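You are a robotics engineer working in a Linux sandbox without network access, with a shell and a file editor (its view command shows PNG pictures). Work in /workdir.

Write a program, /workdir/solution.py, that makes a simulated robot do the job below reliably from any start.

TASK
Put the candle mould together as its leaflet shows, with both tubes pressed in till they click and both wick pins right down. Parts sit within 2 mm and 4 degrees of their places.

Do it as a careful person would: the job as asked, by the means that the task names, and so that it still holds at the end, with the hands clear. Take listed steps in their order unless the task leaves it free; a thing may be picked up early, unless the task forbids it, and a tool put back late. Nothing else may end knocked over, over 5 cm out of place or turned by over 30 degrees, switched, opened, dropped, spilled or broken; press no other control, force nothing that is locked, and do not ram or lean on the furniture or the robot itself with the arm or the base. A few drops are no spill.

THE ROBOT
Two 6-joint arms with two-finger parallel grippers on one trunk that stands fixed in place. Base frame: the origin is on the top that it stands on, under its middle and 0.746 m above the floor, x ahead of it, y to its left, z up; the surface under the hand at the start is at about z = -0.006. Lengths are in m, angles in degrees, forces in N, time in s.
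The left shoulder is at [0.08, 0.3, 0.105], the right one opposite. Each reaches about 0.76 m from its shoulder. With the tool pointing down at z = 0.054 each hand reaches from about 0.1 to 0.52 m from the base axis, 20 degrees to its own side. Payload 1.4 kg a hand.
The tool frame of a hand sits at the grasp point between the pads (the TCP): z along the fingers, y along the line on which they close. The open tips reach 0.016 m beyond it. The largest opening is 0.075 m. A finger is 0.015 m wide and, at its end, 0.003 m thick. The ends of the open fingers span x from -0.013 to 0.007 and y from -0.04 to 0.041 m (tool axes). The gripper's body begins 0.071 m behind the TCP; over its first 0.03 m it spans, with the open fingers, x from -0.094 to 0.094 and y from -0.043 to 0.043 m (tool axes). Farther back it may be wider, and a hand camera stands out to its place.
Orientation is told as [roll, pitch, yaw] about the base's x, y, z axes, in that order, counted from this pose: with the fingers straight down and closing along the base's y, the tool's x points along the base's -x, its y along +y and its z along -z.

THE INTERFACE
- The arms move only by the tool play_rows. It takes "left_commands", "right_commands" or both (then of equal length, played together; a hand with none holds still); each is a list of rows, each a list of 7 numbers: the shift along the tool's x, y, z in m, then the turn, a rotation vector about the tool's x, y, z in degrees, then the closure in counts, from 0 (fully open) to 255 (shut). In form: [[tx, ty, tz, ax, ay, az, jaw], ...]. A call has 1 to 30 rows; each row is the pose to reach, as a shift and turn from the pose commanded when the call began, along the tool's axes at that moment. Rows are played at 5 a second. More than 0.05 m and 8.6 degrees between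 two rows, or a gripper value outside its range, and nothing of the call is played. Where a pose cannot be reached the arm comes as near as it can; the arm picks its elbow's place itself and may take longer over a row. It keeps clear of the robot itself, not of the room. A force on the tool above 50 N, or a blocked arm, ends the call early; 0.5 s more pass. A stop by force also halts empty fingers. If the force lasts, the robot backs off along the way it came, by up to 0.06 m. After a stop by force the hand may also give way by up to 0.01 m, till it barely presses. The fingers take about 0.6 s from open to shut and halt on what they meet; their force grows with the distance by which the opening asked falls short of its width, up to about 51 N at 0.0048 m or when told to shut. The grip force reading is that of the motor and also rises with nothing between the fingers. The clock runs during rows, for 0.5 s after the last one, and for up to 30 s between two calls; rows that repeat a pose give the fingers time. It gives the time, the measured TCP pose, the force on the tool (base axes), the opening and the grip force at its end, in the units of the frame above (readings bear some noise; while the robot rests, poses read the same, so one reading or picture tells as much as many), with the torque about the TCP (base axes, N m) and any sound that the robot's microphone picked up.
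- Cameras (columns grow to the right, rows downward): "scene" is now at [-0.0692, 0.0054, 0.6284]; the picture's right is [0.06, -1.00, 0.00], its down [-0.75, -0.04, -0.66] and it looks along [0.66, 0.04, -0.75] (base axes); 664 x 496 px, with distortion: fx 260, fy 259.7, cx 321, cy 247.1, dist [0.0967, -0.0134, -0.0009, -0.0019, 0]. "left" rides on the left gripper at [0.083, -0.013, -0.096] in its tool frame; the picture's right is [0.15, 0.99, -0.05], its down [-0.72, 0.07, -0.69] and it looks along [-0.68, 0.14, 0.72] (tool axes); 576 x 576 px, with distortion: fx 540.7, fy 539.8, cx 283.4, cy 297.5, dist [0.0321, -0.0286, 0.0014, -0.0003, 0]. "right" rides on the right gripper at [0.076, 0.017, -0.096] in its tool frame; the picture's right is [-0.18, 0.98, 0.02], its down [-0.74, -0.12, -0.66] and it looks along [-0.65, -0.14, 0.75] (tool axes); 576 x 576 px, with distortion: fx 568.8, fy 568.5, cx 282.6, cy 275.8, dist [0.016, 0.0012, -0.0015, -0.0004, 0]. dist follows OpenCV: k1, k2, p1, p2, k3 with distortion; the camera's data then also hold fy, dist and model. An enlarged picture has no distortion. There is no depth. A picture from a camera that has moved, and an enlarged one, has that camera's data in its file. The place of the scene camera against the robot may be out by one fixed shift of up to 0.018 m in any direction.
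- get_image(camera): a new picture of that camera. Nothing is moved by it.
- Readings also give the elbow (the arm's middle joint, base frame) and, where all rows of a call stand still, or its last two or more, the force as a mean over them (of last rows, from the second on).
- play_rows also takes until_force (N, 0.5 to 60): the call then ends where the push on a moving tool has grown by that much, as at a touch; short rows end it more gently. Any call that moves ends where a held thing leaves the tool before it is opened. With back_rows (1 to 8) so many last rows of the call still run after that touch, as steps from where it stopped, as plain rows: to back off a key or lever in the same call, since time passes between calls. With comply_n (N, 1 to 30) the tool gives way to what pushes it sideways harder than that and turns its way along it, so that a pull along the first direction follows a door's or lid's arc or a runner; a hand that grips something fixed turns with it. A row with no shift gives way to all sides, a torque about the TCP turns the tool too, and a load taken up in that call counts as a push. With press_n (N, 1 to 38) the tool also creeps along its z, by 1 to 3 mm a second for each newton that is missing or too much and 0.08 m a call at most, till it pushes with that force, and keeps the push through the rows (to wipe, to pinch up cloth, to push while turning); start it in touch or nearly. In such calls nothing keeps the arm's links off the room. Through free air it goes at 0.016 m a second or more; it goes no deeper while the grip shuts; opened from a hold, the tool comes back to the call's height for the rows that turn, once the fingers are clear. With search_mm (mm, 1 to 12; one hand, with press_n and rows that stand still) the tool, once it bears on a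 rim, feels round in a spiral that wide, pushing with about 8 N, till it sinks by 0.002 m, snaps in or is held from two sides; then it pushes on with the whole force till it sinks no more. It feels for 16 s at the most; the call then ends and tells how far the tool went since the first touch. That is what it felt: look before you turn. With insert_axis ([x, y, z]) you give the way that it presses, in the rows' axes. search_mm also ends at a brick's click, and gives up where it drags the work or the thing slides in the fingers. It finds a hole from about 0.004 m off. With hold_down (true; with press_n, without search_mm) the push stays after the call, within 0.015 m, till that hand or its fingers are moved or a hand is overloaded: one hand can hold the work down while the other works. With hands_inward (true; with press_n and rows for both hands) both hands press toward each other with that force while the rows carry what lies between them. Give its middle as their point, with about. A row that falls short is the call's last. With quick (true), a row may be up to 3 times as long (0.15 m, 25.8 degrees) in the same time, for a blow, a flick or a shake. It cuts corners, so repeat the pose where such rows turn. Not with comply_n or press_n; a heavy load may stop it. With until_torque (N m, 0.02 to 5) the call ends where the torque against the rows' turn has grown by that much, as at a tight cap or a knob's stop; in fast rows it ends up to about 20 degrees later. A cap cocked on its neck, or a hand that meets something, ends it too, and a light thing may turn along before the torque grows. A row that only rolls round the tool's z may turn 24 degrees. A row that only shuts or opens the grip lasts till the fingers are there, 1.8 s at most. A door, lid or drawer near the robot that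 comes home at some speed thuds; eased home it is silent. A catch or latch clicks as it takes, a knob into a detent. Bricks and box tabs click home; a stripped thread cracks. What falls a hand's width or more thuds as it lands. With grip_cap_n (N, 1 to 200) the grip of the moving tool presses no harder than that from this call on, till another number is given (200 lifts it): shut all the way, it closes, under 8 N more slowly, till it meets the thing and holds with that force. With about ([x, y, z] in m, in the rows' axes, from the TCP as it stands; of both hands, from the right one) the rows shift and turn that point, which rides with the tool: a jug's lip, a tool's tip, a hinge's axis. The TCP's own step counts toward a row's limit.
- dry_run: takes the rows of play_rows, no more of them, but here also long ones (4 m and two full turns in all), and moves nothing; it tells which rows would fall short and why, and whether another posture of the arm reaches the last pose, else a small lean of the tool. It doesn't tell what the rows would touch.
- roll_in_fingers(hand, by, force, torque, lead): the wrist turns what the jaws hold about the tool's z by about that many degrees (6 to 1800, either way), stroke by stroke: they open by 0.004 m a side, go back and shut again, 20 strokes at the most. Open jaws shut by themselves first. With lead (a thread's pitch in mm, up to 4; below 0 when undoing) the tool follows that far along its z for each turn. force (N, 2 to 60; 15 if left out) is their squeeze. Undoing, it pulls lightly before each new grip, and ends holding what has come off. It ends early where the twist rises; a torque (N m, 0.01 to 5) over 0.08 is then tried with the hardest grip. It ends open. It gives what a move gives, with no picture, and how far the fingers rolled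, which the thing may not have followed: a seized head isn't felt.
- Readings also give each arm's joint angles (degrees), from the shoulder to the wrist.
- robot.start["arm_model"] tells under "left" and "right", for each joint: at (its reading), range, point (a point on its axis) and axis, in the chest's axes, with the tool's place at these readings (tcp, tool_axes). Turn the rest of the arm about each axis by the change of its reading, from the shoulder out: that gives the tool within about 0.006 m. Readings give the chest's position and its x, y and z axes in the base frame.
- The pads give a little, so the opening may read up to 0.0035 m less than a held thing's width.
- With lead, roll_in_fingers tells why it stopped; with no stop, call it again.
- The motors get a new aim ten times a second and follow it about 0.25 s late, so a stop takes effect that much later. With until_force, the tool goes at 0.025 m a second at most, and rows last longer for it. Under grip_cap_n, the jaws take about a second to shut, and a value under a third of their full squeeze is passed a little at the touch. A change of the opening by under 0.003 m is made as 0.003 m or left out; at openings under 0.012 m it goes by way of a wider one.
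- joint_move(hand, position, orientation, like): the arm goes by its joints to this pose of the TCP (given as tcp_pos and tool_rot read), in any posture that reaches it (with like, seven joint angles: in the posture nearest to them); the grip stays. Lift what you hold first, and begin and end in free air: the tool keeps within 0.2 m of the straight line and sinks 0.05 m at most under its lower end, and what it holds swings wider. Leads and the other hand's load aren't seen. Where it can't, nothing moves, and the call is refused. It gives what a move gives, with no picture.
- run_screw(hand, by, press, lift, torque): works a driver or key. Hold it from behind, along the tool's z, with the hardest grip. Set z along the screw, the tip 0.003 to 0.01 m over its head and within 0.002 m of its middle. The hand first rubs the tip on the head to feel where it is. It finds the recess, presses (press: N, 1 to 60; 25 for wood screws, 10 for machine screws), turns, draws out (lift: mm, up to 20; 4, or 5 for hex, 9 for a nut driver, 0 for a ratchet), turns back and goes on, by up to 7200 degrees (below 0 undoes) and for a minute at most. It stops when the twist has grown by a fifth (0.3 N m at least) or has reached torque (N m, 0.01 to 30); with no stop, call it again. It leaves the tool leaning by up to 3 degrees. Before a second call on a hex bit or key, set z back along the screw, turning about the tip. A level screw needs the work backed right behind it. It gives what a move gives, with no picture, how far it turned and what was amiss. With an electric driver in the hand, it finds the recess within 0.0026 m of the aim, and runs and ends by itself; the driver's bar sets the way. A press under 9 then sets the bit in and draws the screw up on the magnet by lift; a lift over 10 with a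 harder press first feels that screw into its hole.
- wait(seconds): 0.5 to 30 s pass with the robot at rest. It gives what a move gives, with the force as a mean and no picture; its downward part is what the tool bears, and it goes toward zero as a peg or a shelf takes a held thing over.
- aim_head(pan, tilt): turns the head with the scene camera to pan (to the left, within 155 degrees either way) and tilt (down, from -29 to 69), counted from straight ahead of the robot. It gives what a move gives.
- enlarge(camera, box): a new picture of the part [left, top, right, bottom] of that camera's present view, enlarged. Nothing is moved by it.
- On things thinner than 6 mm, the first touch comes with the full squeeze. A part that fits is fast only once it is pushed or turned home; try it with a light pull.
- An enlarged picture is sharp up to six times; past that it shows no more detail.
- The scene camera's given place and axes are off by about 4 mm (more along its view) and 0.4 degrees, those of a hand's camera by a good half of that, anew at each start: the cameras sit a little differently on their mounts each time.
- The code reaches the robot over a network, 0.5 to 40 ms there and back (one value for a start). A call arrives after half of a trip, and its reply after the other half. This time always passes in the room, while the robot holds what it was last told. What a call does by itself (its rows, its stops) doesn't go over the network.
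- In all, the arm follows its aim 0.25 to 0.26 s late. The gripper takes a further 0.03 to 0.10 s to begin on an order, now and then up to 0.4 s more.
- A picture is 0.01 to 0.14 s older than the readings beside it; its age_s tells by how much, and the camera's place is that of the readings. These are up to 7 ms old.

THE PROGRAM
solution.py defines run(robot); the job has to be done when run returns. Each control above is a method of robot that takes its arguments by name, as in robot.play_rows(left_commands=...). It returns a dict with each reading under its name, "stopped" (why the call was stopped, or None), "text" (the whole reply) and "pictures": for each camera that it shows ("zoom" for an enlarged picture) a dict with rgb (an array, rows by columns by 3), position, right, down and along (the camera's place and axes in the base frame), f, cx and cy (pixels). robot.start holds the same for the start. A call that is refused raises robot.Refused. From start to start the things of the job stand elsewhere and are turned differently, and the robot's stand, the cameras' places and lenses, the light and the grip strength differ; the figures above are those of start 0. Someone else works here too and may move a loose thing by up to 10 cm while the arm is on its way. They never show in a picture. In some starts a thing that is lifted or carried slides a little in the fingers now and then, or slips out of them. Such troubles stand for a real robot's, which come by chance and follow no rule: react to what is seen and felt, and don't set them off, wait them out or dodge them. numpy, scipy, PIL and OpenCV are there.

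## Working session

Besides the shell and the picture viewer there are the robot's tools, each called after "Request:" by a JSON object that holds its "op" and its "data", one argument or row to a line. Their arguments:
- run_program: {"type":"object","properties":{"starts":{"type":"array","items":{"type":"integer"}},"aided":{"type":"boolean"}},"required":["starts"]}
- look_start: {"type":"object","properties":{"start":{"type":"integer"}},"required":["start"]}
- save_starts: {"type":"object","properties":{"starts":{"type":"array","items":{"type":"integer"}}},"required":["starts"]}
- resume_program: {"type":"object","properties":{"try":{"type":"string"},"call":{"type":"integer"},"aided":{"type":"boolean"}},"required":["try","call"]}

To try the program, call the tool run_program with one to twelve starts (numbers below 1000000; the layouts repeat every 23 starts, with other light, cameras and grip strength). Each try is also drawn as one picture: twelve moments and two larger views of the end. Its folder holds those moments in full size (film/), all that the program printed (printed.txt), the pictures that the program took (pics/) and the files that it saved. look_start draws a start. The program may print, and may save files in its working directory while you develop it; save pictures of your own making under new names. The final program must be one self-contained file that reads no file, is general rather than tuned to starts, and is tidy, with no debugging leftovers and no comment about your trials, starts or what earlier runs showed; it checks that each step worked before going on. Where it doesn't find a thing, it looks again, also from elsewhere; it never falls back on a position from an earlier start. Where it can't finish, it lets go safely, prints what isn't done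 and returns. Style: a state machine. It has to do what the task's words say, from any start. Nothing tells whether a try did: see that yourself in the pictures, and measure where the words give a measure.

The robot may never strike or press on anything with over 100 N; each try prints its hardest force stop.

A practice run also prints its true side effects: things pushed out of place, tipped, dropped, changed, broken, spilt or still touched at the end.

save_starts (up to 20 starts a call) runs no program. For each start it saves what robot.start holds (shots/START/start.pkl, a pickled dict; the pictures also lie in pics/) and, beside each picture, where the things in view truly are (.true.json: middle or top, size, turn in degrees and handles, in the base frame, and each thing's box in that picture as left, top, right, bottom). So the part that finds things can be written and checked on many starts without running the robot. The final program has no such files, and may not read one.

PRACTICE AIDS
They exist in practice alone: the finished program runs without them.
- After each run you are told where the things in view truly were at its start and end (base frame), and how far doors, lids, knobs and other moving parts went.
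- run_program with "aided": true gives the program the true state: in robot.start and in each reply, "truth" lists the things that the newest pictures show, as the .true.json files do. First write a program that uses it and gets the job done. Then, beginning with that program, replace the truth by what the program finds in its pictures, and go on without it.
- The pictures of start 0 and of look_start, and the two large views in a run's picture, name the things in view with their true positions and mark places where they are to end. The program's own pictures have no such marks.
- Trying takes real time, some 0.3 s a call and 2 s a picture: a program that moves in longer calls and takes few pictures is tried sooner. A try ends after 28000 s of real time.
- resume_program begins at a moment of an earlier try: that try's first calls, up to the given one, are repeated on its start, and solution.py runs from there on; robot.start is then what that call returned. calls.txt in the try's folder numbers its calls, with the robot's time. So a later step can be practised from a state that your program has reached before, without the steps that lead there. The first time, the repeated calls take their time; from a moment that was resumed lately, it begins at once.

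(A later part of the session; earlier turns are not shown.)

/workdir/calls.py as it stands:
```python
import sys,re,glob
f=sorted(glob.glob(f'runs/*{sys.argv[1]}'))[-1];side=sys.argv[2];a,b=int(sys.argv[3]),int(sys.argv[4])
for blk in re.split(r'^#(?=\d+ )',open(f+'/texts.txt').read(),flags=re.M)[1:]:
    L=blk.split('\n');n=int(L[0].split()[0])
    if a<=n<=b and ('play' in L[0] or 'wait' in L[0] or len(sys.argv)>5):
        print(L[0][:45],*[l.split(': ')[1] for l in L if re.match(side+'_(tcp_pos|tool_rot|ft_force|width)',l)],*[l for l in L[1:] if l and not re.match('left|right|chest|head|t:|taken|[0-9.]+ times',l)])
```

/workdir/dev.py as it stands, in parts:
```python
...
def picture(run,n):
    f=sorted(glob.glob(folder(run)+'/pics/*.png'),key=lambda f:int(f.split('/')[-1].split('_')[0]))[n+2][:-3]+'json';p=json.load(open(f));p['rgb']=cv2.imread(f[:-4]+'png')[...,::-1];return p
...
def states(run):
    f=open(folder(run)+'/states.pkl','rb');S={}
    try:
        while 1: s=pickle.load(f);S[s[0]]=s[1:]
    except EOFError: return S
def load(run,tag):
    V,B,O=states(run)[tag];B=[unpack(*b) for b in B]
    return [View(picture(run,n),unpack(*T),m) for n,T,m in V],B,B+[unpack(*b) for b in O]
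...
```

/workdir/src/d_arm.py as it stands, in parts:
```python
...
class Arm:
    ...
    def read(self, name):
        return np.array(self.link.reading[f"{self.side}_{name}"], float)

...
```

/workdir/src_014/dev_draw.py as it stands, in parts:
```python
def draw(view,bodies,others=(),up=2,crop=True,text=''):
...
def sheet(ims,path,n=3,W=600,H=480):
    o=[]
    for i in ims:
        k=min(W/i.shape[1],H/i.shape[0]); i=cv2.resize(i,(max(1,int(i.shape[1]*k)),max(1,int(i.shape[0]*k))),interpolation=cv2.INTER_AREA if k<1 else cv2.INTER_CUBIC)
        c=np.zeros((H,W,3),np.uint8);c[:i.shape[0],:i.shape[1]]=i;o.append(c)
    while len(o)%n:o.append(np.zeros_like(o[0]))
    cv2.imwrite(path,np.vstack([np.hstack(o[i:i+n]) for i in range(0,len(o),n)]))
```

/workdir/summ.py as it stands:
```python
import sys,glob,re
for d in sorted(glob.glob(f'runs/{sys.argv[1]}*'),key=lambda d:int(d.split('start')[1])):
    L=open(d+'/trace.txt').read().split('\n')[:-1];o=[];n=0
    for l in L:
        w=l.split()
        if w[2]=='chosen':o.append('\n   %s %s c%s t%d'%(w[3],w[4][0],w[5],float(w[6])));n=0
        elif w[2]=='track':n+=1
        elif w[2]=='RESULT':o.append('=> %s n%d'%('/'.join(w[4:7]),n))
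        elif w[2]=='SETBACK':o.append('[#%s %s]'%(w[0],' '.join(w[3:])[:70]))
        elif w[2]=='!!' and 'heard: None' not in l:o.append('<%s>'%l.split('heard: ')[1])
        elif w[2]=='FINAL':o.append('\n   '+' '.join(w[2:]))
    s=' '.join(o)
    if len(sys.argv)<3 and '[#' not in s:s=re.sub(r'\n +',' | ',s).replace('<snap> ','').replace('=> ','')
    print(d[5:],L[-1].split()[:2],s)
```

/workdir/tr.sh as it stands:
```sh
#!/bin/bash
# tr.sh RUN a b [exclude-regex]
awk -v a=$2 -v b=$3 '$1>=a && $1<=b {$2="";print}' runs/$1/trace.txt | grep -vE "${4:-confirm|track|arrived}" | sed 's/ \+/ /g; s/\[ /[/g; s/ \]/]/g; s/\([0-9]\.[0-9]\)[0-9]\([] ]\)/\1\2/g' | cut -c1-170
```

Request:
{"op": "run_program", "data": {
  "starts": [1,2,3,4,5,6,7,8,9,10,11,17]
}}

```text
start 1: the program ran to its end; ended at 629 s after 424 calls; force stops 0; side effects: none; picture: runs/017_start1/film.png
truly, at the start (base frame, m): candle mould foot middle [0.269, 0.12, 0.01], turned -115.0 degrees; copper pouring pan middle [0.418, 0.293, 0.008], turned -85.0 degrees; wooden wick bridge middle [0.295, -0.034, 0.006], turned -6.0 degrees; wick pin middle [0.403, 0.124, 0.066], turned -49.0 degrees; wick pin middle [0.438, 0.084, 0.066], turned -49.0 degrees; tin mould tube middle [0.329, 0.242, 0.039], turned -89.0 degrees; tin mould tube middle [0.331, 0.348, 0.039], turned -78.0 degrees; small wheel middle [0.399, -0.24, 0.035], turned -83.0 degrees; blue steel anchor middle [0.489, -0.227, 0.033], turned -83.0 degrees; clock back plate middle [0.4, -0.396, 0.051], turned -83.0 degrees; peg board middle [0.38, -0.192, 0.012], turned -83.0 degrees; great wheel middle [0.29, -0.203, 0.035], turned -83.0 degrees; minute wheel middle [0.386, -0.141, 0.035], turned -83.0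 degrees; escape wheel middle [0.477, -0.132, 0.035], turned -83.0 degrees; wick pin block middle [0.421, 0.106, 0.017], turned 41.0 degrees; clockwork leaflet middle [0.666, -0.364, 0.132], turned -83.0 degrees
truly, at the end (base frame, m): candle mould foot middle [0.269, 0.12, 0.01], turned -115.0 degrees; copper pouring pan middle [0.268, 0.12, 0.101], turned -115.0 degrees; wooden wick bridge middle [0.269, 0.12, 0.109], turned -115.0 degrees; wick pin middle [0.253, 0.087, 0.076], turned -12.0 degrees; wick pin middle [0.284, 0.153, 0.076], turned -68.0 degrees; tin mould tube middle [0.284, 0.153, 0.054], turned -100.0 degrees; tin mould tube middle [0.254, 0.087, 0.054], turned -102.0 degrees; clock back plate middle [0.4, -0.396, 0.051], turned -83.0 degrees; small wheel middle [0.399, -0.24, 0.035], turned -83.0 degrees; great wheel middle [0.29, -0.203, 0.035], turned -83.0 degrees; clock dial middle [0.477, -0.568, 0.001], turned -113.0 degrees; peg board middle [0.38, -0.192, 0.012], turned -83.0 degrees; blue steel anchor middle [0.489, -0.227, 0.033], turned -83.0 degrees; minute wheel middle [0.386, -0.141, 0.035], turned -83.0 degrees; clock front plate middle [0.47, -0.725, 0.017], turned -83.0 degrees; plate rest middle [0.47, -0.725, 0.003], turned -83.0 degrees

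start 2: the program ran to its end; ended at 614 s after 438 calls; force stops 0; side effects: none; picture: runs/017_start2/film.png
truly, at the start (base frame, m): candle mould foot middle [0.233, 0.084, 0.01], turned -103.0 degrees; copper pouring pan middle [0.431, 0.231, 0.008], turned -101.0 degrees; wooden wick bridge middle [0.298, -0.082, 0.006], turned -31.0 degrees; wick pin middle [0.377, 0.113, 0.065], turned -104.0 degrees; wick pin middle [0.367, 0.065, 0.065], turned -104.0 degrees; tin mould tube middle [0.246, 0.249, 0.039], turned -94.0 degrees; tin mould tube middle [0.294, 0.328, 0.039], turned -125.0 degrees; blue steel anchor middle [0.388, -0.289, 0.034], turned -95.0 degrees; escape wheel middle [0.396, -0.194, 0.036], turned -95.0 degrees; small wheel middle [0.298, -0.283, 0.036], turned -95.0 degrees; minute wheel middle [0.306, -0.184, 0.036], turned -95.0 degrees; peg board middle [0.289, -0.233, 0.012], turned -95.0 degrees; clockwork leaflet middle [0.535, -0.459, 0.133], turned -95.0 degrees; clock back plate middle [0.281, -0.437, 0.056], turned -93.0 degrees; wick pin block middle [0.373, 0.088, 0.017], turned -14.0 degrees; great wheel middle [0.2, -0.225, 0.036], turned -95.0 degrees
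truly, at the end (base frame, m): candle mould foot middle [0.233, 0.084, 0.01], turned -103.0 degrees; copper pouring pan middle [0.233, 0.084, 0.099], turned -103.0 degrees; wooden wick bridge middle [0.233, 0.085, 0.106], turned -103.0 degrees; wick pin middle [0.224, 0.05, 0.074], turned -85.0 degrees; wick pin middle [0.24, 0.119, 0.074], turned -58.0 degrees; tin mould tube middle [0.225, 0.05, 0.053], turned 166.0 degrees; tin mould tube middle [0.24, 0.119, 0.053], turned -166.0 degrees; clock back plate middle [0.281, -0.437, 0.056], turned -93.0 degrees; small wheel middle [0.298, -0.283, 0.036], turned -95.0 degrees; blue steel anchor middle [0.388, -0.289, 0.034], turned -95.0 degrees; clock dial middle [0.315, -0.624, 0.002], turned -48.0 degrees; great wheel middle [0.2, -0.225, 0.036], turned -95.0 degrees; clockwork leaflet middle [0.535, -0.459, 0.133], turned -95.0 degrees; peg board middle [0.289, -0.233, 0.012], turned -95.0 degrees; minute wheel middle [0.306, -0.184, 0.036], turned -95.0 degrees; escape wheel middle [0.396, -0.194, 0.036], turned -95.0 degrees
Setback in grasp: the left hand doesn't see the tube
Setback in inspect: the tube hasn't clicked

start 3: the program ran to its end; ended at 601 s after 417 calls; force stops 0; side effects: none; picture: runs/017_start3/film.png
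truly, at the start (base frame, m): candle mould foot middle [0.307, 0.062, 0.007], turned -86.0 degrees; copper pouring pan middle [0.438, 0.125, 0.006], turned -137.0 degrees; wooden wick bridge middle [0.251, -0.107, 0.004], turned -4.0 degrees; wick pin middle [0.439, -0.003, 0.058], turned -78.0 degrees; wick pin middle [0.445, -0.049, 0.058], turned -85.0 degrees; tin mould tube middle [0.198, 0.212, 0.034], turned -58.0 degrees; tin mould tube middle [0.314, 0.266, 0.034], turned -126.0 degrees; small wheel middle [0.368, -0.282, 0.03], turned -90.0 degrees; blue steel anchor middle [0.448, -0.28, 0.031], turned -90.0 degrees; peg board middle [0.356, -0.238, 0.009], turned -90.0 degrees; minute wheel middle [0.368, -0.194, 0.03], turned -90.0 degrees; escape wheel middle [0.449, -0.195, 0.03], turned -90.0 degrees; great wheel middle [0.276, -0.238, 0.03], turned -90.0 degrees; clock back plate middle [0.315, -0.45, 0.05], turned -85.0 degrees; clockwork leaflet middle [0.59, -0.477, 0.121], turned -93.0 degrees; wick pin block middle [0.443, -0.027, 0.014], turned 5.0 degrees
truly, at the end (base frame, m): candle mould foot middle [0.307, 0.062, 0.007], turned -86.0 degrees; copper pouring pan middle [0.307, 0.062, 0.09], turned 94.0 degrees; wooden wick bridge middle [0.307, 0.062, 0.097], turned -87.0 degrees; wick pin middle [0.305, 0.095, 0.067], turned -115.0 degrees; wick pin middle [0.309, 0.03, 0.067], turned -67.0 degrees; tin mould tube middle [0.309, 0.03, 0.047], turned -82.0 degrees; tin mould tube middle [0.305, 0.095, 0.047], turned -134.0 degrees; clock back plate middle [0.315, -0.45, 0.05], turned -85.0 degrees; small wheel middle [0.368, -0.282, 0.03], turned -90.0 degrees; great wheel middle [0.276, -0.238, 0.03], turned -90.0 degrees; peg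 board middle [0.356, -0.238, 0.009], turned -90.0 degrees; blue steel anchor middle [0.448, -0.28, 0.031], turned -90.0 degrees; clock dial middle [0.391, -0.672, 0.001], turned -56.0 degrees; minute wheel middle [0.368, -0.194, 0.03], turned -90.0 degrees; clockwork leaflet middle [0.59, -0.477, 0.121], turned -93.0 degrees; escape wheel middle [0.449, -0.195, 0.03], turned -90.0 degrees

start 4: the program ran to its end; ended at 802 s after 618 calls; force stops 0; side effects: wick pin is still touched; picture: runs/017_start4/film.png
truly, at the start (base frame, m): candle mould foot middle [0.339, 0.05, 0.01], turned -75.0 degrees; copper pouring pan middle [0.471, 0.198, 0.008], turned -92.0 degrees; wooden wick bridge middle [0.212, -0.085, 0.006], turned -12.0 degrees; wick pin middle [0.447, -0.014, 0.066], turned -103.0 degrees; wick pin middle [0.436, -0.066, 0.066], turned -103.0 degrees; tin mould tube middle [0.227, 0.136, 0.04], turned -125.0 degrees; tin mould tube middle [0.35, 0.306, 0.04], turned -83.0 degrees; blue steel anchor middle [0.39, -0.33, 0.032], turned -100.0 degrees; escape wheel middle [0.406, -0.244, 0.032], turned -100.0 degrees; small wheel middle [0.309, -0.317, 0.032], turned -100.0 degrees; minute wheel middle [0.324, -0.228, 0.032], turned -100.0 degrees; peg board middle [0.305, -0.271, 0.011], turned -100.0 degrees; great wheel middle [0.224, -0.257, 0.032], turned -100.0 degrees; clock back plate middle [0.305, -0.473, 0.052], turned -101.0 degrees; clockwork leaflet middle [0.53, -0.518, 0.124], turned -100.0 degrees; wick pin block middle [0.444, -0.038, 0.018], turned -13.0 degrees
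truly, at the end (base frame, m): candle mould foot middle [0.339, 0.05, 0.01], turned -75.0 degrees; copper pouring pan middle [0.369, 0.08, 0.062], turned -10.0 degrees; wooden wick bridge middle [0.252, 0.416, 0.104], turned 97.0 degrees; wick pin middle [0.246, 0.452, 0.177], turned -36.0 degrees; wick pin middle [0.435, -0.066, 0.066], turned -102.0 degrees; tin mould tube middle [0.348, 0.015, 0.054], turned -153.0 degrees; tin mould tube middle [0.33, 0.084, 0.054], turned -98.0 degrees; clock back plate middle [0.305, -0.473, 0.052], turned -101.0 degrees; small wheel middle [0.309, -0.317, 0.032], turned -100.0 degrees; blue steel anchor middle [0.39, -0.33, 0.032], turned -100.0 degrees; great wheel middle [0.224, -0.257, 0.032], turned -100.0 degrees; peg board middle [0.305, -0.271, 0.011], turned -100.0 degrees; clock dial middle [0.303, -0.657, 0.002], turned -127.0 degrees; minute wheel middle [0.324, -0.228, 0.032], turned -100.0 degrees; clockwork leaflet middle [0.53, -0.518, 0.124], turned -100.0 degrees; escape wheel middle [0.406, -0.244, 0.032], turned -100.0 degrees
Setback in grasp: the left hand doesn't see the bridge
Setback in enter: the pin doesn't enter its seat
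Setback in enter: the pin doesn't enter its seat
Setback in enter: the pin doesn't enter its seat
Setback in enter: the pin doesn't enter its seat
Setback in enter: the pin doesn't enter its seat
Setback in align: the pin doesn't come over its seat
Setback in survey: the mould isn't in sight
Setback in survey: the mould isn't in sight
Setback in survey: the mould isn't in sight

start 5: the program ran to its end; ended at 595 s after 386 calls; force stops 0; side effects: none; picture: runs/017_start5/film.png
truly, at the start (base frame, m): candle mould foot middle [0.27, 0.039, 0.012], turned -115.0 degrees; copper pouring pan middle [0.475, 0.189, 0.01], turned -83.0 degrees; wooden wick bridge middle [0.222, -0.083, 0.008], turned -10.0 degrees; wick pin middle [0.429, 0.037, 0.063], turned -77.0 degrees; wick pin middle [0.44, -0.006, 0.063], turned -77.0 degrees; tin mould tube middle [0.263, 0.172, 0.038], turned -51.0 degrees; tin mould tube middle [0.376, 0.195, 0.038], turned -116.0 degrees; blue steel anchor middle [0.411, -0.336, 0.034], turned -96.0 degrees; escape wheel middle [0.42, -0.251, 0.034], turned -96.0 degrees; small wheel middle [0.33, -0.329, 0.034], turned -96.0 degrees; minute wheel middle [0.339, -0.241, 0.034], turned -96.0 degrees; peg board middle [0.324, -0.284, 0.013], turned -96.0 degrees; great wheel middle [0.244, -0.276, 0.034], turned -96.0 degrees; clock back plate middle [0.26, -0.5, 0.059], turned -79.0 degrees; clockwork leaflet middle [0.565, -0.515, 0.13], turned -96.0 degrees; wick pin block middle [0.435, 0.016, 0.018], turned 13.0 degrees
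truly, at the end (base frame, m): candle mould foot middle [0.27, 0.039, 0.012], turned -115.0 degrees; copper pouring pan middle [0.27, 0.04, 0.095], turned -115.0 degrees; wooden wick bridge middle [0.27, 0.039, 0.102], turned 65.0 degrees; wick pin middle [0.284, 0.069, 0.072], turned -42.0 degrees; wick pin middle [0.256, 0.009, 0.072], turned -41.0 degrees; tin mould tube middle [0.256, 0.009, 0.052], turned -70.0 degrees; tin mould tube middle [0.284, 0.069, 0.052], turned -144.0 degrees; clock back plate middle [0.26, -0.5, 0.059], turned -79.0 degrees; small wheel middle [0.33, -0.329, 0.034], turned -96.0 degrees; great wheel middle [0.244, -0.276, 0.034], turned -96.0 degrees; blue steel anchor middle [0.411, -0.336, 0.034], turned -96.0 degrees; peg board middle [0.324, -0.284, 0.013], turned -96.0 degrees; minute wheel middle [0.339, -0.241, 0.034], turned -96.0 degrees; clock dial middle [0.332, -0.658, 0.004], turned -107.0 degrees; escape wheel middle [0.42, -0.251, 0.034], turned -96.0 degrees; clockwork leaflet middle [0.565, -0.515, 0.13], turned -96.0 degrees
Setback in carry: the pin can't be brought to its seat as it is held
Setback in carry: the pin can't be brought to its seat as it is held

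start 6: the program ran to its end; ended at 632 s after 425 calls; force stops 0; side effects: none; picture: runs/017_start6/film.png
truly, at the start (base frame, m): candle mould foot middle [0.258, 0.09, 0.012], turned -94.0 degrees; copper pouring pan middle [0.376, 0.187, 0.01], turned -101.0 degrees; wooden wick bridge middle [0.256, -0.073, 0.008], turned 17.0 degrees; wick pin middle [0.386, 0.043, 0.061], turned -75.0 degrees; wick pin middle [0.399, 0.002, 0.061], turned -75.0 degrees; tin mould tube middle [0.232, 0.198, 0.038], turned -92.0 degrees; tin mould tube middle [0.393, 0.31, 0.038], turned -62.0 degrees; blue steel anchor middle [0.393, -0.287, 0.035], turned -98.0 degrees; small wheel middle [0.313, -0.278, 0.035], turned -98.0 degrees; escape wheel middle [0.405, -0.202, 0.035], turned -98.0 degrees; minute wheel middle [0.325, -0.19, 0.035], turned -98.0 degrees; peg board middle [0.308, -0.232, 0.014], turned -98.0 degrees; great wheel middle [0.228, -0.222, 0.035], turned -98.0 degrees; clockwork leaflet middle [0.557, -0.441, 0.131], turned -92.0 degrees; clock back plate middle [0.288, -0.447, 0.057], turned -82.0 degrees; candle mould leaflet middle [0.568, 0.145, 0.131], turned -92.0 degrees
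truly, at the end (base frame, m): candle mould foot middle [0.258, 0.09, 0.012], turned -94.0 degrees; copper pouring pan middle [0.258, 0.09, 0.092], turned -94.0 degrees; wooden wick bridge middle [0.259, 0.09, 0.099], turned -94.0 degrees; wick pin middle [0.261, 0.122, 0.07], turned -17.0 degrees; wick pin middle [0.256, 0.058, 0.07], turned -109.0 degrees; tin mould tube middle [0.256, 0.059, 0.051], turned -116.0 degrees; tin mould tube middle [0.26, 0.122, 0.051], turned -66.0 degrees; clock back plate middle [0.288, -0.447, 0.057], turned -82.0 degrees; small wheel middle [0.313, -0.278, 0.035], turned -98.0 degrees; clock dial middle [0.334, -0.608, 0.005], turned -114.0 degrees; blue steel anchor middle [0.393, -0.287, 0.035], turned -98.0 degrees; great wheel middle [0.228, -0.222, 0.035], turned -98.0 degrees; peg board middle [0.308, -0.232, 0.014], turned -98.0 degrees; minute wheel middle [0.325, -0.19, 0.035], turned -98.0 degrees; clockwork leaflet middle [0.557, -0.441, 0.131], turned -92.0 degrees; escape wheel middle [0.405, -0.202, 0.035], turned -98.0 degrees
Setback in inspect: the pin doesn't sit right

start 7: the program ran to its end; ended at 619 s after 445 calls; force stops 0; side effects: none; picture: runs/017_start7/film.png
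truly, at the start (base frame, m): candle mould foot middle [0.313, 0.09, 0.004], turned -47.0 degrees; copper pouring pan middle [0.461, 0.251, 0.002], turned -121.0 degrees; wooden wick bridge middle [0.258, -0.082, 0.0], turned -48.0 degrees; wick pin middle [0.435, 0.062, 0.055], turned -77.0 degrees; wick pin middle [0.448, 0.018, 0.055], turned -77.0 degrees; tin mould tube middle [0.428, 0.157, 0.03], turned -106.0 degrees; tin mould tube middle [0.231, 0.294, 0.03], turned -96.0 degrees; blue steel anchor middle [0.432, -0.294, 0.029], turned -92.0 degrees; small wheel middle [0.347, -0.293, 0.029], turned -92.0 degrees; escape wheel middle [0.437, -0.204, 0.029], turned -92.0 degrees; minute wheel middle [0.35, -0.199, 0.029], turned -92.0 degrees; peg board middle [0.336, -0.245, 0.006], turned -92.0 degrees; great wheel middle [0.251, -0.242, 0.029], turned -92.0 degrees; clock back plate middle [0.288, -0.444, 0.046], turned -95.0 degrees; clockwork leaflet middle [0.591, -0.453, 0.126], turned -91.0 degrees; wick pin block middle [0.44, 0.041, 0.011], turned 13.0 degrees
truly, at the end (base frame, m): candle mould foot middle [0.313, 0.09, 0.004], turned -47.0 degrees; copper pouring pan middle [0.313, 0.09, 0.087], turned 133.0 degrees; wooden wick bridge middle [0.312, 0.091, 0.093], turned -47.0 degrees; wick pin middle [0.29, 0.114, 0.063], turned -93.0 degrees; wick pin middle [0.335, 0.066, 0.063], turned -79.0 degrees; tin mould tube middle [0.336, 0.066, 0.044], turned -138.0 degrees; tin mould tube middle [0.291, 0.114, 0.044], turned -128.0 degrees; clock back plate middle [0.288, -0.444, 0.046], turned -95.0 degrees; small wheel middle [0.347, -0.293, 0.029], turned -92.0 degrees; great wheel middle [0.251, -0.242, 0.029], turned -92.0 degrees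; blue steel anchor middle [0.432, -0.294, 0.029], turned -92.0 degrees; clock dial middle [0.361, -0.641, -0.003], turned -44.0 degrees; peg board middle [0.336, -0.245, 0.006], turned -92.0 degrees; minute wheel middle [0.35, -0.199, 0.029], turned -92.0 degrees; clockwork leaflet middle [0.591, -0.453, 0.126], turned -91.0 degrees; escape wheel middle [0.437, -0.204, 0.029], turned -92.0 degrees
Setback in grasp: the left hand doesn't see the tube

start 8: the program ran to its end; ended at 394 s after 278 calls; force stops 0; side effects: none; picture: runs/017_start8/film.png
truly, at the start (base frame, m): candle mould foot middle [0.26, 0.041, 0.013], turned -100.0 degrees; copper pouring pan middle [0.439, 0.19, 0.011], turned -86.0 degrees; wooden wick bridge middle [0.193, -0.071, 0.009], turned -43.0 degrees; wick pin middle [0.374, 0.029, 0.068], turned -81.0 degrees; wick pin middle [0.384, -0.021, 0.068], turned -81.0 degrees; tin mould tube middle [0.309, 0.198, 0.042], turned -109.0 degrees; tin mould tube middle [0.332, 0.264, 0.042], turned -126.0 degrees; escape wheel middle [0.376, -0.251, 0.035], turned -108.0 degrees; blue steel anchor middle [0.349, -0.334, 0.034], turned -108.0 degrees; minute wheel middle [0.297, -0.224, 0.035], turned -108.0 degrees; small wheel middle [0.27, -0.311, 0.035], turned -108.0 degrees; peg board middle [0.272, -0.264, 0.014], turned -108.0 degrees; great wheel middle [0.194, -0.239, 0.035], turned -108.0 degrees; clockwork leaflet middle [0.48, -0.533, 0.126], turned -102.0 degrees; clock back plate middle [0.232, -0.478, 0.062], turned -110.0 degrees; wick pin block middle [0.38, 0.003, 0.02], turned 9.0 degrees
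truly, at the end (base frame, m): candle mould foot middle [0.26, 0.041, 0.013], turned -100.0 degrees; copper pouring pan middle [0.26, 0.041, 0.103], turned -100.0 degrees; wooden wick bridge middle [0.193, -0.071, 0.009], turned -43.0 degrees; wick pin middle [0.374, 0.029, 0.068], turned -81.0 degrees; wick pin middle [0.384, -0.021, 0.068], turned -81.0 degrees; tin mould tube middle [0.254, 0.006, 0.056], turned -149.0 degrees; tin mould tube middle [0.266, 0.076, 0.056], turned 154.0 degrees; clock back plate middle [0.232, -0.478, 0.062], turned -110.0 degrees; small wheel middle [0.27, -0.311, 0.035], turned -108.0 degrees; blue steel anchor middle [0.349, -0.334, 0.034], turned -108.0 degrees; clockwork leaflet middle [0.48, -0.533, 0.126], turned -102.0 degrees; peg board middle [0.272, -0.264, 0.014], turned -108.0 degrees; great wheel middle [0.194, -0.239, 0.035], turned -108.0 degrees; minute wheel middle [0.297, -0.224, 0.035], turned -108.0 degrees; escape wheel middle [0.376, -0.251, 0.035], turned -108.0 degrees; clock dial middle [0.224, -0.688, 0.004], turned -107.0 degrees
Setback in grasp: the left hand doesn't see the pan
Setback in approach: the left arm has no clear way
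Setback in approach: the right arm has no clear way
Setback in approach: the left arm has no clear way
Setback in approach: the right arm has no clear way
Setback in approach: the left arm has no clear way
Setback in approach: the right arm has no clear way
Setback in approach: the left arm has no clear way
Setback in approach: the right arm has no clear way
Setback in approach: the left arm has no clear way

start 9: the program ran to its end; ended at 365 s after 288 calls; force stops 0; side effects: none; picture: runs/017_start9/film.png
truly, at the start (base frame, m): candle mould foot middle [0.275, 0.089, 0.008], turned -67.0 degrees; copper pouring pan middle [0.398, 0.187, 0.006], turned -95.0 degrees; wooden wick bridge middle [0.259, -0.041, 0.004], turned 2.0 degrees; wick pin middle [0.441, -0.001, 0.062], turned -82.0 degrees; wick pin middle [0.438, -0.074, 0.062], turned -75.0 degrees; tin mould tube middle [0.263, 0.274, 0.036], turned -109.0 degrees; tin mould tube middle [0.328, 0.362, 0.036], turned -65.0 degrees; small wheel middle [0.381, -0.255, 0.033], turned -88.0 degrees; blue steel anchor middle [0.471, -0.249, 0.03], turned -88.0 degrees; peg board middle [0.367, -0.206, 0.01], turned -88.0 degrees; minute wheel middle [0.377, -0.156, 0.033], turned -88.0 degrees; clock back plate middle [0.375, -0.423, 0.052], turned -79.0 degrees; escape wheel middle [0.468, -0.155, 0.033], turned -88.0 degrees; great wheel middle [0.277, -0.209, 0.033], turned -88.0 degrees; candle mould leaflet middle [0.592, 0.156, 0.12], turned -88.0 degrees; clockwork leaflet middle [0.637, -0.402, 0.12], turned -88.0 degrees
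truly, at the end (base frame, m): candle mould foot middle [0.275, 0.089, 0.008], turned -67.0 degrees; copper pouring pan middle [0.274, 0.089, 0.096], turned -67.0 degrees; wooden wick bridge middle [0.259, -0.041, 0.004], turned 2.0 degrees; wick pin middle [0.441, -0.001, 0.062], turned -82.0 degrees; wick pin middle [0.438, -0.074, 0.062], turned -75.0 degrees; tin mould tube middle [0.288, 0.057, 0.051], turned -143.0 degrees; tin mould tube middle [0.261, 0.121, 0.051], turned -87.0 degrees; clock back plate middle [0.375, -0.423, 0.052], turned -79.0 degrees; small wheel middle [0.381, -0.255, 0.033], turned -88.0 degrees; great wheel middle [0.277, -0.209, 0.033], turned -88.0 degrees; clock dial middle [0.424, -0.602, 0.0], turned -61.0 degrees; peg board middle [0.367, -0.206, 0.01], turned -88.0 degrees; blue steel anchor middle [0.471, -0.249, 0.03], turned -88.0 degrees; minute wheel middle [0.377, -0.156, 0.033], turned -88.0 degrees; clock front plate middle [0.41, -0.745, 0.016], turned -88.0 degrees; plate rest middle [0.41, -0.745, 0.001], turned -88.0 degrees
Setback in approach: the left arm has no clear way
Setback in approach: the left arm has no clear way
Setback in approach: the left arm has no clear way
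Setback in approach: the left arm has no clear way
Setback in approach: the left arm has no clear way
Setback in approach: the left arm has no clear way
Setback in approach: the left arm has no clear way
Setback in approach: the left arm has no clear way
Setback in approach: the left arm has no clear way

start 10: the program ran to its end; ended at 543 s after 391 calls; force stops 0; side effects: none; picture: runs/017_start10/film.png
truly, at the start (base frame, m): candle mould foot middle [0.25, 0.136, 0.007], turned -87.0 degrees; copper pouring pan middle [0.419, 0.243, 0.005], turned -75.0 degrees; wooden wick bridge middle [0.3, -0.054, 0.002], turned 2.0 degrees; wick pin middle [0.426, 0.12, 0.063], turned -103.0 degrees; wick pin middle [0.414, 0.068, 0.063], turned -103.0 degrees; tin mould tube middle [0.227, 0.267, 0.036], turned -91.0 degrees; tin mould tube middle [0.305, 0.297, 0.036], turned -56.0 degrees; blue steel anchor middle [0.389, -0.295, 0.029], turned -96.0 degrees; escape wheel middle [0.398, -0.2, 0.032], turned -96.0 degrees; small wheel middle [0.298, -0.288, 0.032], turned -96.0 degrees; minute wheel middle [0.308, -0.189, 0.032], turned -96.0 degrees; peg board middle [0.29, -0.237, 0.009], turned -96.0 degrees; clockwork leaflet middle [0.532, -0.468, 0.131], turned -96.0 degrees; wick pin block middle [0.42, 0.096, 0.014], turned -13.0 degrees; great wheel middle [0.2, -0.228, 0.032], turned -96.0 degrees; clock back plate middle [0.237, -0.438, 0.048], turned -93.0 degrees
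truly, at the end (base frame, m): candle mould foot middle [0.25, 0.136, 0.007], turned -87.0 degrees; copper pouring pan middle [0.249, 0.136, 0.098], turned 93.0 degrees; wooden wick bridge middle [0.25, 0.136, 0.105], turned -87.0 degrees; wick pin middle [0.252, 0.1, 0.072], turned -141.0 degrees; wick pin middle [0.248, 0.172, 0.072], turned -102.0 degrees; tin mould tube middle [0.252, 0.1, 0.051], turned -133.0 degrees; tin mould tube middle [0.248, 0.172, 0.051], turned -73.0 degrees; clock back plate middle [0.237, -0.438, 0.048], turned -93.0 degrees; small wheel middle [0.298, -0.288, 0.032], turned -96.0 degrees; blue steel anchor middle [0.389, -0.295, 0.029], turned -96.0 degrees; clock dial middle [0.297, -0.634, -0.001], turned -88.0 degrees; great wheel middle [0.2, -0.228, 0.032], turned -96.0 degrees; clockwork leaflet middle [0.532, -0.468, 0.131], turned -96.0 degrees; peg board middle [0.29, -0.237, 0.009], turned -96.0 degrees; minute wheel middle [0.308, -0.189, 0.032], turned -96.0 degrees; escape wheel middle [0.398, -0.2, 0.032], turned -96.0 degrees
Setback in lift: the left arm was stopped: stopped in row 7 (left hand): the held thing left the tool; the commanded pose is now the measured one

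start 11: the program ran to its end; ended at 564 s after 381 calls; force stops 0; side effects: none; picture: runs/017_start11/film.png
truly, at the start (base frame, m): candle mould foot middle [0.296, 0.094, 0.012], turned -99.0 degrees; copper pouring pan middle [0.423, 0.154, 0.01], turned -84.0 degrees; wooden wick bridge middle [0.243, -0.059, 0.008], turned -19.0 degrees; wick pin middle [0.444, -0.014, 0.069], turned -102.0 degrees; wick pin middle [0.435, -0.063, 0.069], turned -102.0 degrees; tin mould tube middle [0.281, 0.229, 0.042], turned -81.0 degrees; tin mould tube middle [0.346, 0.249, 0.042], turned -68.0 degrees; blue steel anchor middle [0.393, -0.321, 0.035], turned -99.0 degrees; escape wheel middle [0.407, -0.237, 0.033], turned -99.0 degrees; small wheel middle [0.314, -0.31, 0.033], turned -99.0 degrees; minute wheel middle [0.328, -0.223, 0.033], turned -99.0 degrees; peg board middle [0.309, -0.265, 0.013], turned -99.0 degrees; great wheel middle [0.23, -0.252, 0.033], turned -99.0 degrees; clock back plate middle [0.297, -0.476, 0.055], turned -89.0 degrees; clockwork leaflet middle [0.537, -0.509, 0.129], turned -99.0 degrees; wick pin block middle [0.44, -0.039, 0.02], turned -13.0 degrees
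truly, at the end (base frame, m): candle mould foot middle [0.296, 0.094, 0.012], turned -99.0 degrees; copper pouring pan middle [0.297, 0.093, 0.104], turned -100.0 degrees; wooden wick bridge middle [0.297, 0.093, 0.112], turned -100.0 degrees; wick pin middle [0.302, 0.13, 0.079], turned -97.0 degrees; wick pin middle [0.29, 0.058, 0.079], turned -84.0 degrees; tin mould tube middle [0.29, 0.058, 0.057], turned -117.0 degrees; tin mould tube middle [0.302, 0.13, 0.057], turned -73.0 degrees; clock back plate middle [0.297, -0.476, 0.055], turned -89.0 degrees; small wheel middle [0.314, -0.31, 0.033], turned -99.0 degrees; blue steel anchor middle [0.393, -0.321, 0.035], turned -99.0 degrees; great wheel middle [0.23, -0.252, 0.033], turned -99.0 degrees; peg board middle [0.309, -0.265, 0.013], turned -99.0 degrees; minute wheel middle [0.328, -0.223, 0.033], turned -99.0 degrees; clockwork leaflet middle [0.537, -0.509, 0.129], turned -99.0 degrees; escape wheel middle [0.407, -0.237, 0.033], turned -99.0 degrees; clock dial middle [0.318, -0.689, 0.004], turned -106.0 degrees

start 17: the program ran to its end; ended at 632 s after 450 calls; force stops 0; side effects: wick pin is still touched; picture: runs/017_start17/film.png
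truly, at the start (base frame, m): candle mould foot middle [0.303, 0.093, 0.006], turned -116.0 degrees; copper pouring pan middle [0.391, 0.237, 0.004], turned -57.0 degrees; wooden wick bridge middle [0.154, 0.113, 0.002], turned 18.0 degrees; wick pin middle [0.412, 0.051, 0.056], turned -91.0 degrees; wick pin middle [0.413, 0.008, 0.056], turned -91.0 degrees; tin mould tube middle [0.262, 0.214, 0.032], turned -71.0 degrees; tin mould tube middle [0.254, 0.343, 0.032], turned -143.0 degrees; blue steel anchor middle [0.405, -0.273, 0.03], turned -93.0 degrees; small wheel middle [0.32, -0.271, 0.031], turned -93.0 degrees; escape wheel middle [0.41, -0.183, 0.031], turned -93.0 degrees; peg board middle [0.31, -0.223, 0.009], turned -93.0 degrees; minute wheel middle [0.325, -0.177, 0.031], turned -93.0 degrees; great wheel middle [0.226, -0.219, 0.031], turned -93.0 degrees; clockwork leaflet middle [0.564, -0.441, 0.12], turned -93.0 degrees; clock back plate middle [0.286, -0.447, 0.058], turned -83.0 degrees; candle mould leaflet middle [0.572, 0.11, 0.12], turned -93.0 degrees
truly, at the end (base frame, m): candle mould foot middle [0.336, 0.057, 0.006], turned -108.0 degrees; copper pouring pan middle [0.349, -0.012, 0.05], turned 121.0 degrees; wooden wick bridge middle [0.383, -0.042, 0.066], turned 141.0 degrees; wick pin middle [0.359, -0.016, 0.092], turned -138.0 degrees; wick pin middle [0.227, -0.454, 0.186], turned -145.0 degrees; tin mould tube middle [0.345, 0.088, 0.045], turned -71.0 degrees; tin mould tube middle [0.326, 0.027, 0.045], turned 154.0 degrees; clock back plate middle [0.286, -0.447, 0.058], turned -83.0 degrees; small wheel middle [0.32, -0.271, 0.031], turned -93.0 degrees; great wheel middle [0.226, -0.219, 0.031], turned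 -93.0 degrees; clock dial middle [0.372, -0.637, 0.0], turned -84.0 degrees; blue steel anchor middle [0.405, -0.273, 0.03], turned -93.0 degrees; peg board middle [0.31, -0.223, 0.009], turned -93.0 degrees; minute wheel middle [0.325, -0.177, 0.031], turned -93.0 degrees; clockwork leaflet middle [0.564, -0.441, 0.12], turned -93.0 degrees; escape wheel middle [0.41, -0.183, 0.031], turned -93.0 degrees
Setback in enter: the pin doesn't enter its seat
Setback in enter: the pin doesn't enter its seat
Setback in enter: the pin doesn't enter its seat
Setback in survey: the mould isn't in sight
Setback in survey: the mould isn't in sight
Setback in survey: the mould isn't in sight
Setback in survey: the mould isn't in sight
Setback in survey: the mould isn't in sight
Setback in survey: the mould isn't in sight
```

```bash
cd /workdir; python3 summ.py 017 | cut -c1-400
```

```text
017_start1 ['424', '999']  | tube l c1.51 t0 0.27/0.33/0.22 n5  | tube l c1.78 t0 0.04/0.54/0.04 n7  | pan l c3.92 t0 0.69/0.47/0.45 n6  | bridge l c4.07 t0 0.39/0.75/0.13 n5  | pin l c4.85 t26 0.44/-0.86/0.12 n11  | pin r c4.84 t32 0.10/-0.25/0.51 n9  | FINAL [tube 0.26 0.33 0.26] [tube 0.04 0.54 0.11] [pan 0.68 0.49 0.50] [bridge 0.83 0.85 0.63] [pin 0.38 -0.62 0.09] [pin 0.12 -0.25 0.50]
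017_start2 ['438', '974'] 
   tube l c1.47 t0 <snap> => 0.09/0.30/0.05 n6 
   tube l c1.68 t0 [#110 the left hand doesn't see the tube] 
   tube l c2.08 t0 => 0.46/1.43/0.04 n5 [#164 the tube hasn't clicked] 
   tube! l c0.95 t0 <snap> => 0.24/0.01/0.09 n1 
   pan l c3.85 t0 => 0.25/0.17/0.11 n11 
   bridge l c3.93 t0 => 0.18/0.71/0.35 n5 
   pin r c4.92 t26 => 0.21/-1.04/0.19 n10 
   pin r c4.86 t32 => 0.45/-0.48/0.07 n8 
   FINAL [tube 0.12 0.30 0.11] [tube 0.25 0.01 0.11] [pan 0.43 0.11 0.34] [bridge 0.46 0.90 0.20] [pin 0.20 -1.21 0.15] [pin 0.46 -0.48 0.07]
017_start3 ['417', '965']  | tube l c1.44 t0 0.17/0.42/0.13 n5  | tube l c1.61 t0 0.14/0.33/0.18 n8  | pan l c3.10 t0 0.74/0.46/0.27 n7  | bridge l c4.33 t0 0.38/0.78/1.36 n5  | pin l c4.96 t26 0.58/0.44/0.28 n10  | pin l c5.13 t26 0.10/-0.91/0.09 n9  | FINAL [tube 0.18 0.42 0.08] [tube 0.14 0.33 0.19] [pan 0.84 0.58 0.26] [bridge 0.76 1.19 0.72] [pin 0.53 -0.35 0.25] [pin 0.10 -0.91 0.08]
017_start4 ['618', '1319'] 
   tube l c1.77 t0 <snap> => 0.21/0.24/0.15 n7 
   tube l c2.09 t8 <snap> => 0.17/0.42/0.05 n4 
   pan l c3.45 t8 => 0.61/0.49/0.21 n5 
   bridge l c4.17 t8 [#202 the left hand doesn't see the bridge] 
   bridge l c4.36 t8 => 0.71/0.91/0.51 n10 
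   pin l c5.21 t32 [#323 the pin doesn't enter its seat] [#361 the pin doesn't enter its seat] [#409 the pin doesn't enter its seat] [#464 the pin doesn't enter its seat] [#514 the pin doesn't enter its seat] [#594 the pin doesn't come over its seat] [#606 the mould isn't in sight] [#612 the mould isn't in sight] [#618 the mould isn't in sight]
017_start5 ['386', '934'] 
   tube l c1.66 t0 <snap> => 0.05/0.60/0.18 n5 
   tube l c2.29 t8 <snap> => 0.44/0.90/0.21 n5 
   pan l c4.03 t8 => 0.43/0.89/0.26 n6 
   bridge r c4.74 t8 => 1.04/1.08/0.66 n5 
   pin r c4.84 t26 => 0.26/-0.49/0.11 n8 
   pin r c4.69 t26 [#329 the pin can't be brought to its seat as it is held] [#336 the pin can't be brought to its seat as it is held] => 0.59/-0.49/0.26 n8 
   FINAL [tube 0.07 0.60 0.29] [tube 0.46 0.90 0.06] [pan 0.67 0.43 0.28] [bridge 0.19 1.13 0.47] [pin 0.38 -0.43 0.16] [pin 0.59 -0.49 0.26]
017_start6 ['425', '1065'] 
   tube l c1.47 t0 <snap> => 0.22/-0.00/0.09 n5 
   tube l c2.28 t0 <snap> => 0.38/-0.00/0.04 n4 
   pan l c3.61 t0 => 0.58/0.04/0.12 n4 
   bridge l c4.73 t0 => 0.71/0.40/0.50 n9 
   pin l c5.10 t26 => 1.91/1.65/0.27 n10 [#311 the pin doesn't sit right] 
   pin! l c1.16 t8 => 0.11/-0.30/1.24 n2 
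   pin r c5.10 t32 => 0.35/-0.40/0.87 n13 
   FINAL [tube 0.25 -0.00 0.13] [tube 0.39 -0.00 0.10] [pan 0.87 -0.24 0.57] [bridge 1.02 0.38 0.28] [pin 0.03 -0.46 1.19] [pin 0.36 -0.40 0.87]
017_start7 ['445', '993'] 
   tube l c1.45 t0 [#46 the left hand doesn't see the tube] 
   tube l c1.51 t0 <snap> => 0.05/0.25/0.05 n5 
   tube l c1.83 t0 <snap> => 0.05/0.21/0.02 n4 
   pan l c2.73 t0 => 0.22/0.29/0.27 n6 
   bridge l c4.22 t0 => 0.27/0.67/0.38 n9 
   pin l c4.29 t26 => 0.85/-0.69/0.07 n9 
   pin l c4.37 t26 => 1.03/-0.71/0.27 n8 
   FINAL [tube 0.05 0.25 0.04] [tube 0.05 0.21 0.02] [pan 0.70 0.29 0.35] [bridge 1.30 0.69 0.33] [pin 0.81 -0.75 0.09] [pin 1.01 -0.71 0.27]
017_start8 ['278', '565'] 
   tube l c1.89 t0 <snap> => 0.20/0.16/0.05 n5 
   tube l c2.06 t8 <snap> => 0.24/-0.04/0.02 n4 
   pan l c3.61 t8 [#145 the left hand doesn't see the pan] 
   pan l c3.72 t8 => 0.54/0.10/0.28 n4 
   bridge l c4.77 t8 [#202 the left arm has no clear way] 
   bridge r c5.21 t16 [#211 the right arm has no clear way] 
   bridge l c5.77 t8 [#220 the left arm has no clear way] 
   bridge r c6.21 t16 [#230 the right arm has no clear way] 
   bridge l c6.77 t8 [#240 the left arm has no clear way] 
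   bridge r c7.21 t16 [#248 the right arm has no clear way] 
   bridge l c7.77 t8 [#257 the left arm has no clear way] 
   bridge r c8.20 t16 [#267 the right arm has no clear way] 
   bridge l c8.77 t8 [#278 the left arm has no clear way]
017_start9 ['288', '558'] 
   tube l c1.50 t0 <snap> => 0.14/0.39/0.05 n4 
   tube l c1.74 t0 <snap> => 0.08/0.24/0.10 n4 
   pan l c3.37 t0 => 0.42/0.33/0.07 n4 
   bridge l c4.29 t8 [#192 the left arm has no clear way] 
   bridge l c5.28 t8 [#204 the left arm has no clear way] 
   bridge l c6.28 t8 [#217 the left arm has no clear way] 
   bridge l c7.29 t8 [#228 the left arm has no clear way] 
   bridge l c8.29 t8 [#240 the left arm has no clear way] 
   bridge l c9.29 t8 [#252 the left arm has no clear way] 
   bridge l c10.29 t8 [#265 the left arm has no clear way] 
   bridge l c11.29 t8 [#276 the left arm has no clear way] 
   bridge l c12.29 t8 [#288 the left arm has no clear way]
017_start10 ['391', '887'] 
   tube l c1.59 t0 <snap> => 0.39/0.31/0.13 n4 
   tube l c1.73 t0 <snap> => 0.23/0.33/0.12 n5 
   pan l c3.26 t0 [#151 the left arm was stopped: stopped in row 7 (left hand): the held thing] 
   pan l c3.92 t0 => 0.54/0.44/0.14 n4 
   bridge l c3.59 t0 => 0.59/0.76/0.33 n6 
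   pin l c5.14 t26 => 0.74/-1.11/0.36 n9 
   pin l c5.48 t26 => 0.96/-1.56/0.22 n12 
   FINAL [tube 0.41 0.31 0.08] [tube 0.24 0.33 0.14] [pan 0.57 -0.02 0.46] [bridge 0.85 0.40 0.80] [pin 0.71 -0.92 0.33] [pin 0.97 -1.56 0.22]
017_start11 ['381', '906']  | tube l c1.49 t0 0.62/-0.11/0.15 n5  | tube l c1.69 t0 0.44/-0.17/0.04 n5  | pan l c3.23 t0 0.44/-0.03/0.20 n5  | bridge l c3.86 t0 0.75/0.34/0.88 n6  | pin l c4.97 t26 0.52/-0.75/0.38 n9  | pin l c4.90 t32 0.51/-0.64/0.28 n9  | FINAL [tube 0.64 -0.11 0.15] [tube 0.46 -0.17 0.12] [pan 1.49 -0.35 0.80] [bridge 1.65 0.10 0.68] [pin 0.58 -0.61 0.34] [pin 0.51 -0.64 0.28]
017_start17 ['450', '1008'] 
   tube l c1.43 t0 <snap> => 0.14/0.18/0.10 n5 
   tube l c1.89 t0 <snap> => 0.08/0.04/0.13 n5 
   pan l c3.54 t0 => 0.41/0.14/0.12 n4 
   bridge l c5.80 t0 => 0.42/0.49/0.15 n6 
   pin r c4.54 t32 => 0.80/-0.28/0.72 n10 
   pin r c5.06 t38 [#350 the pin doesn't enter its seat] [#381 the pin doesn't enter its seat] [#408 the pin doesn't enter its seat] [#420 the mould isn't in sight] [#426 the mould isn't in sight] [#432 the mould isn't in sight] [#438 the mould isn't in sight] [#444 the mould isn't in sight] [#450 the mould isn't in sight]
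```

```bash
cd /workdir && cp -r src src_017
./tr.sh 017_start4 296 325 'confirm|arrived|nudge|travel' ; python3 calls.py 017_start4 left 312 323; ./tr.sh 017_start4 350 363 'confirm|arrived|nudge|travel|track'; echo; ./tr.sh 017_start17 330 352 'confirm|arrived|nudge|travel'; ./tr.sh 017_start17 370 410 'confirm|arrived|nudge|travel|track'
```

```text
296 sight 0.7 124 [-0.6 -1.1 0.1 -0.6 0.1 1.1] <095>
296 == carry
297 == align
299 track pin 0.8 [0.8] [154] mould [0.8 0.] <096>
299 misfit pin [-0.8 -3.2 118.3] [-1.5 -0.0 -0.] F [-0.3 0.9 -1.3] surprise [-0.9 -4.4 1.]
305 track pin 0.7 [0.7] [153] mould [0.8 0.5] <097>
305 misfit pin [-1.2 1.5 108.6] [0.2 0.1 0.] F [0.5 1.9 -2.7] surprise [-1.1 -0.2 0.8]
308 track pin 0.7 [0.7] [152] mould [0.8 0.5] <098>
308 misfit pin [-1.2 0.1 109.4] [0.1 0.3 -0.] F [1. -0.4 -0.3] surprise [-1. 0.1 0.7]
312 track pin 0.7 [0.7] [155] mould [0.8 0.4] <099>
312 misfit pin [-0.9 -0.6 110.6] [0.1 0.3 -0.] F [-0.1 0.6 -1.9] surprise [-1.0 -0.8 0.3]
317 track pin 0.8 [0.8] [155] mould [0.8 0.4] <100>
317 misfit pin [-0.0 -0.6 109.5] [0.3 0.0 -0.] F [-0.8 1.1 -0.6] surprise [-1.1 -0.3 0.7]
317 == enter
320 track pin 0.7 [0.7] [155] mould [0.8 0.4] <101>
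320 misfit pin [-0.3 -1.0 109.1] [-0.8 -0.6 -0.] F [0.1 -0.4 4.6] surprise [-0.8 -0.5 0.4]
323 track pin 0.7 [0.7] [152] mould [0.8 0.4] <102>
323 misfit pin [-0.9 -1.1 109.5] [-1.1 -0.9 0.] F [-0.8 -0.3 5.8] surprise [-1.0 0.1 0.7]
323 SETBACK the pin doesn't enter its seat
323 == recover
313 play_rows {} [0.3529, 0.0222, 0.2469] [0.4, -28.4, -61.4] [1.3, -1.6, 1.5] 0.0144
314 play_rows {} [0.3517, 0.0225, 0.2479] [0.2, -28.3, -61.0] [-0.4, 0.3, -1.6] 0.0144
315 play_rows {} [0.3532, 0.0219, 0.2475] [0.3, -28.5, -61.0] [-0.8, 1.1, -0.6] 0.0144
318 play_rows {} [0.3517, 0.0242, 0.2464] [0.7, -29.9, -61.1] [0.1, -0.4, 4.6] 0.0144
321 play_rows {} [0.3513, 0.0247, 0.2461] [1.0, -30.5, -61.3] [-0.8, -0.3, 5.8] 0.0144
350 misfit pin [-0.4 1. 111.1] [0.2 0.2 -0.] F [0.1 0.9 -0.4] surprise [-0.7 0.5 0.2]
355 misfit pin [-0.4 -0.3 110.0] [0.3 0.8 0.] F [-1.5 0.7 -0.2] surprise [-0.8 0.2 0.6]
355 == enter
358 misfit pin [-1.4 -0.9 110.5] [-1.1 -0.2 0.] F [0.2 -0.1 4.4] surprise [-1.1 0.3 0.6]
361 misfit pin [-2.2 -1.0 110.5] [-1.4 -0.4 0.] F [-1.4 0.9 5.7] surprise [-1.0 0.0 0.4]
361 SETBACK the pin doesn't enter its seat
361 == recover

331 sight 0.7 97 [-0.7 0.7 0.4 0.5 -0.0 0.0] <101>
333 sight 0.7 141 [0.1 -0.0 -0.9 -0.6 0.3 -0.0] <102>
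333 off [-0.4 -0.2 0.8] [0.2 0.4 -0.4]
334 gripped 12.7 13.6 51.7
334 == lift
336 sight 0.7 112 [-4.4 -1.6 0.3 -0.5 2.2 0.4] <103>
336 == carry
337 == align
339 track pin 0.8 [0.8] [136] mould [0.8 0.] <104>
339 misfit pin [-1.2 -1.8 106.9] [0.3 -0.0 0.] F [1.4 2. 1.3] surprise [-0.7 0.0 0.2]
344 track pin 0.8 [0.8] [136] mould [0.8 0.] <105>
344 misfit pin [-0.3 -0.6 97.7] [-0.0 0.4 0.] F [-2.2 -1.9 -1.] surprise [-0.2 -0.1 0.0]
344 == enter
347 track pin 0.8 [0.8] [134] mould [0.8 0.] <106>
347 misfit pin [-1.3 -0.0 94.6] [0.5 0.2 -0.] F [0.3 1.9 3.9] surprise [-0.4 -0.6 0.6]
350 track pin 0.8 [0.8] [135] mould [0.8 0.] <107>
350 misfit pin [-2.4 -0.2 93.6] [0.8 -0.2 0.] F [-0.2 0.6 4.7] surprise [-1.1 0.0 0.6]
350 SETBACK the pin doesn't enter its seat
350 == recover
372 misfit pin [-1.2 -1.3 96.5] [-0.3 0.2 -0.] F [-1.8 -1.2 -1.7] surprise [-0.7 -0.4 0.8]
375 misfit pin [-0.7 -0.1 97.0] [-0.1 -0.0 0.] F [2. 0.4 0.4] surprise [-0.7 -0.1 0.6]
375 == enter
378 misfit pin [-0.8 0.1 96.8] [0.8 -0.6 -0.] F [-0.5 0.2 3.6] surprise [-1.0 0.8 0.5]
381 misfit pin [-1.3 0.0 97.1] [1.0 -0.4 0.] F [-0.5 -1.8 6.5] surprise [-0.4 -0.2 0.5]
381 SETBACK the pin doesn't enter its seat
381 == recover
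384 sight 0.7 107 [3.9 0.2 -2.5 -0.0 -0.2 0.0] <117>
384 == survey
388 == carry
390 == align
392 misfit pin [-1.2 -1.3 107.4] [-0.1 -0.2 0.] F [-1.5 -1.2 -0.9] surprise [-0.3 -0.7 0.3]
398 misfit pin [-1.9 -1.2 95.] [-0.5 0.1 0.] F [-0.6 0.2 -0.2] surprise [-0.8 0.4 -0.1]
402 misfit pin [-0.3 0.2 98.4] [-0.3 -0.2 -0.] F [-1.5 -3.3 -2.] surprise [-0.8 -0.0 0.3]
402 == enter
405 misfit pin [-2.2 -0.1 93.2] [0.4 -0.1 0.] F [0.5 1.2 2.9] surprise [-1.0 0.6 0.7]
408 misfit pin [-3.5 -0.2 93.6] [0.6 -0.0 0.] F [-0.4 -0.3 3.1] surprise [-1.0 -0.3 0.6]
408 SETBACK the pin doesn't enter its seat
408 == recover
```

```bash
cd /workdir; cat > t2.py <<'E'
exec(open('dev.py').read().split('if __name__')[0])
ims=[]
for run,tag in(('017_start4',100),('017_start17',105)):
    V,B,O=load(run,tag);n=states(run)[tag][0][0][0]
    ims+=[draw(V[0],B,O,crop=False,up=1),picture(run,n+1)['rgb'][...,::-1].copy()]
sheet(ims,'v/a.jpg',4,380,330)
E
python3 t2.py
```

```text
(no output)
```

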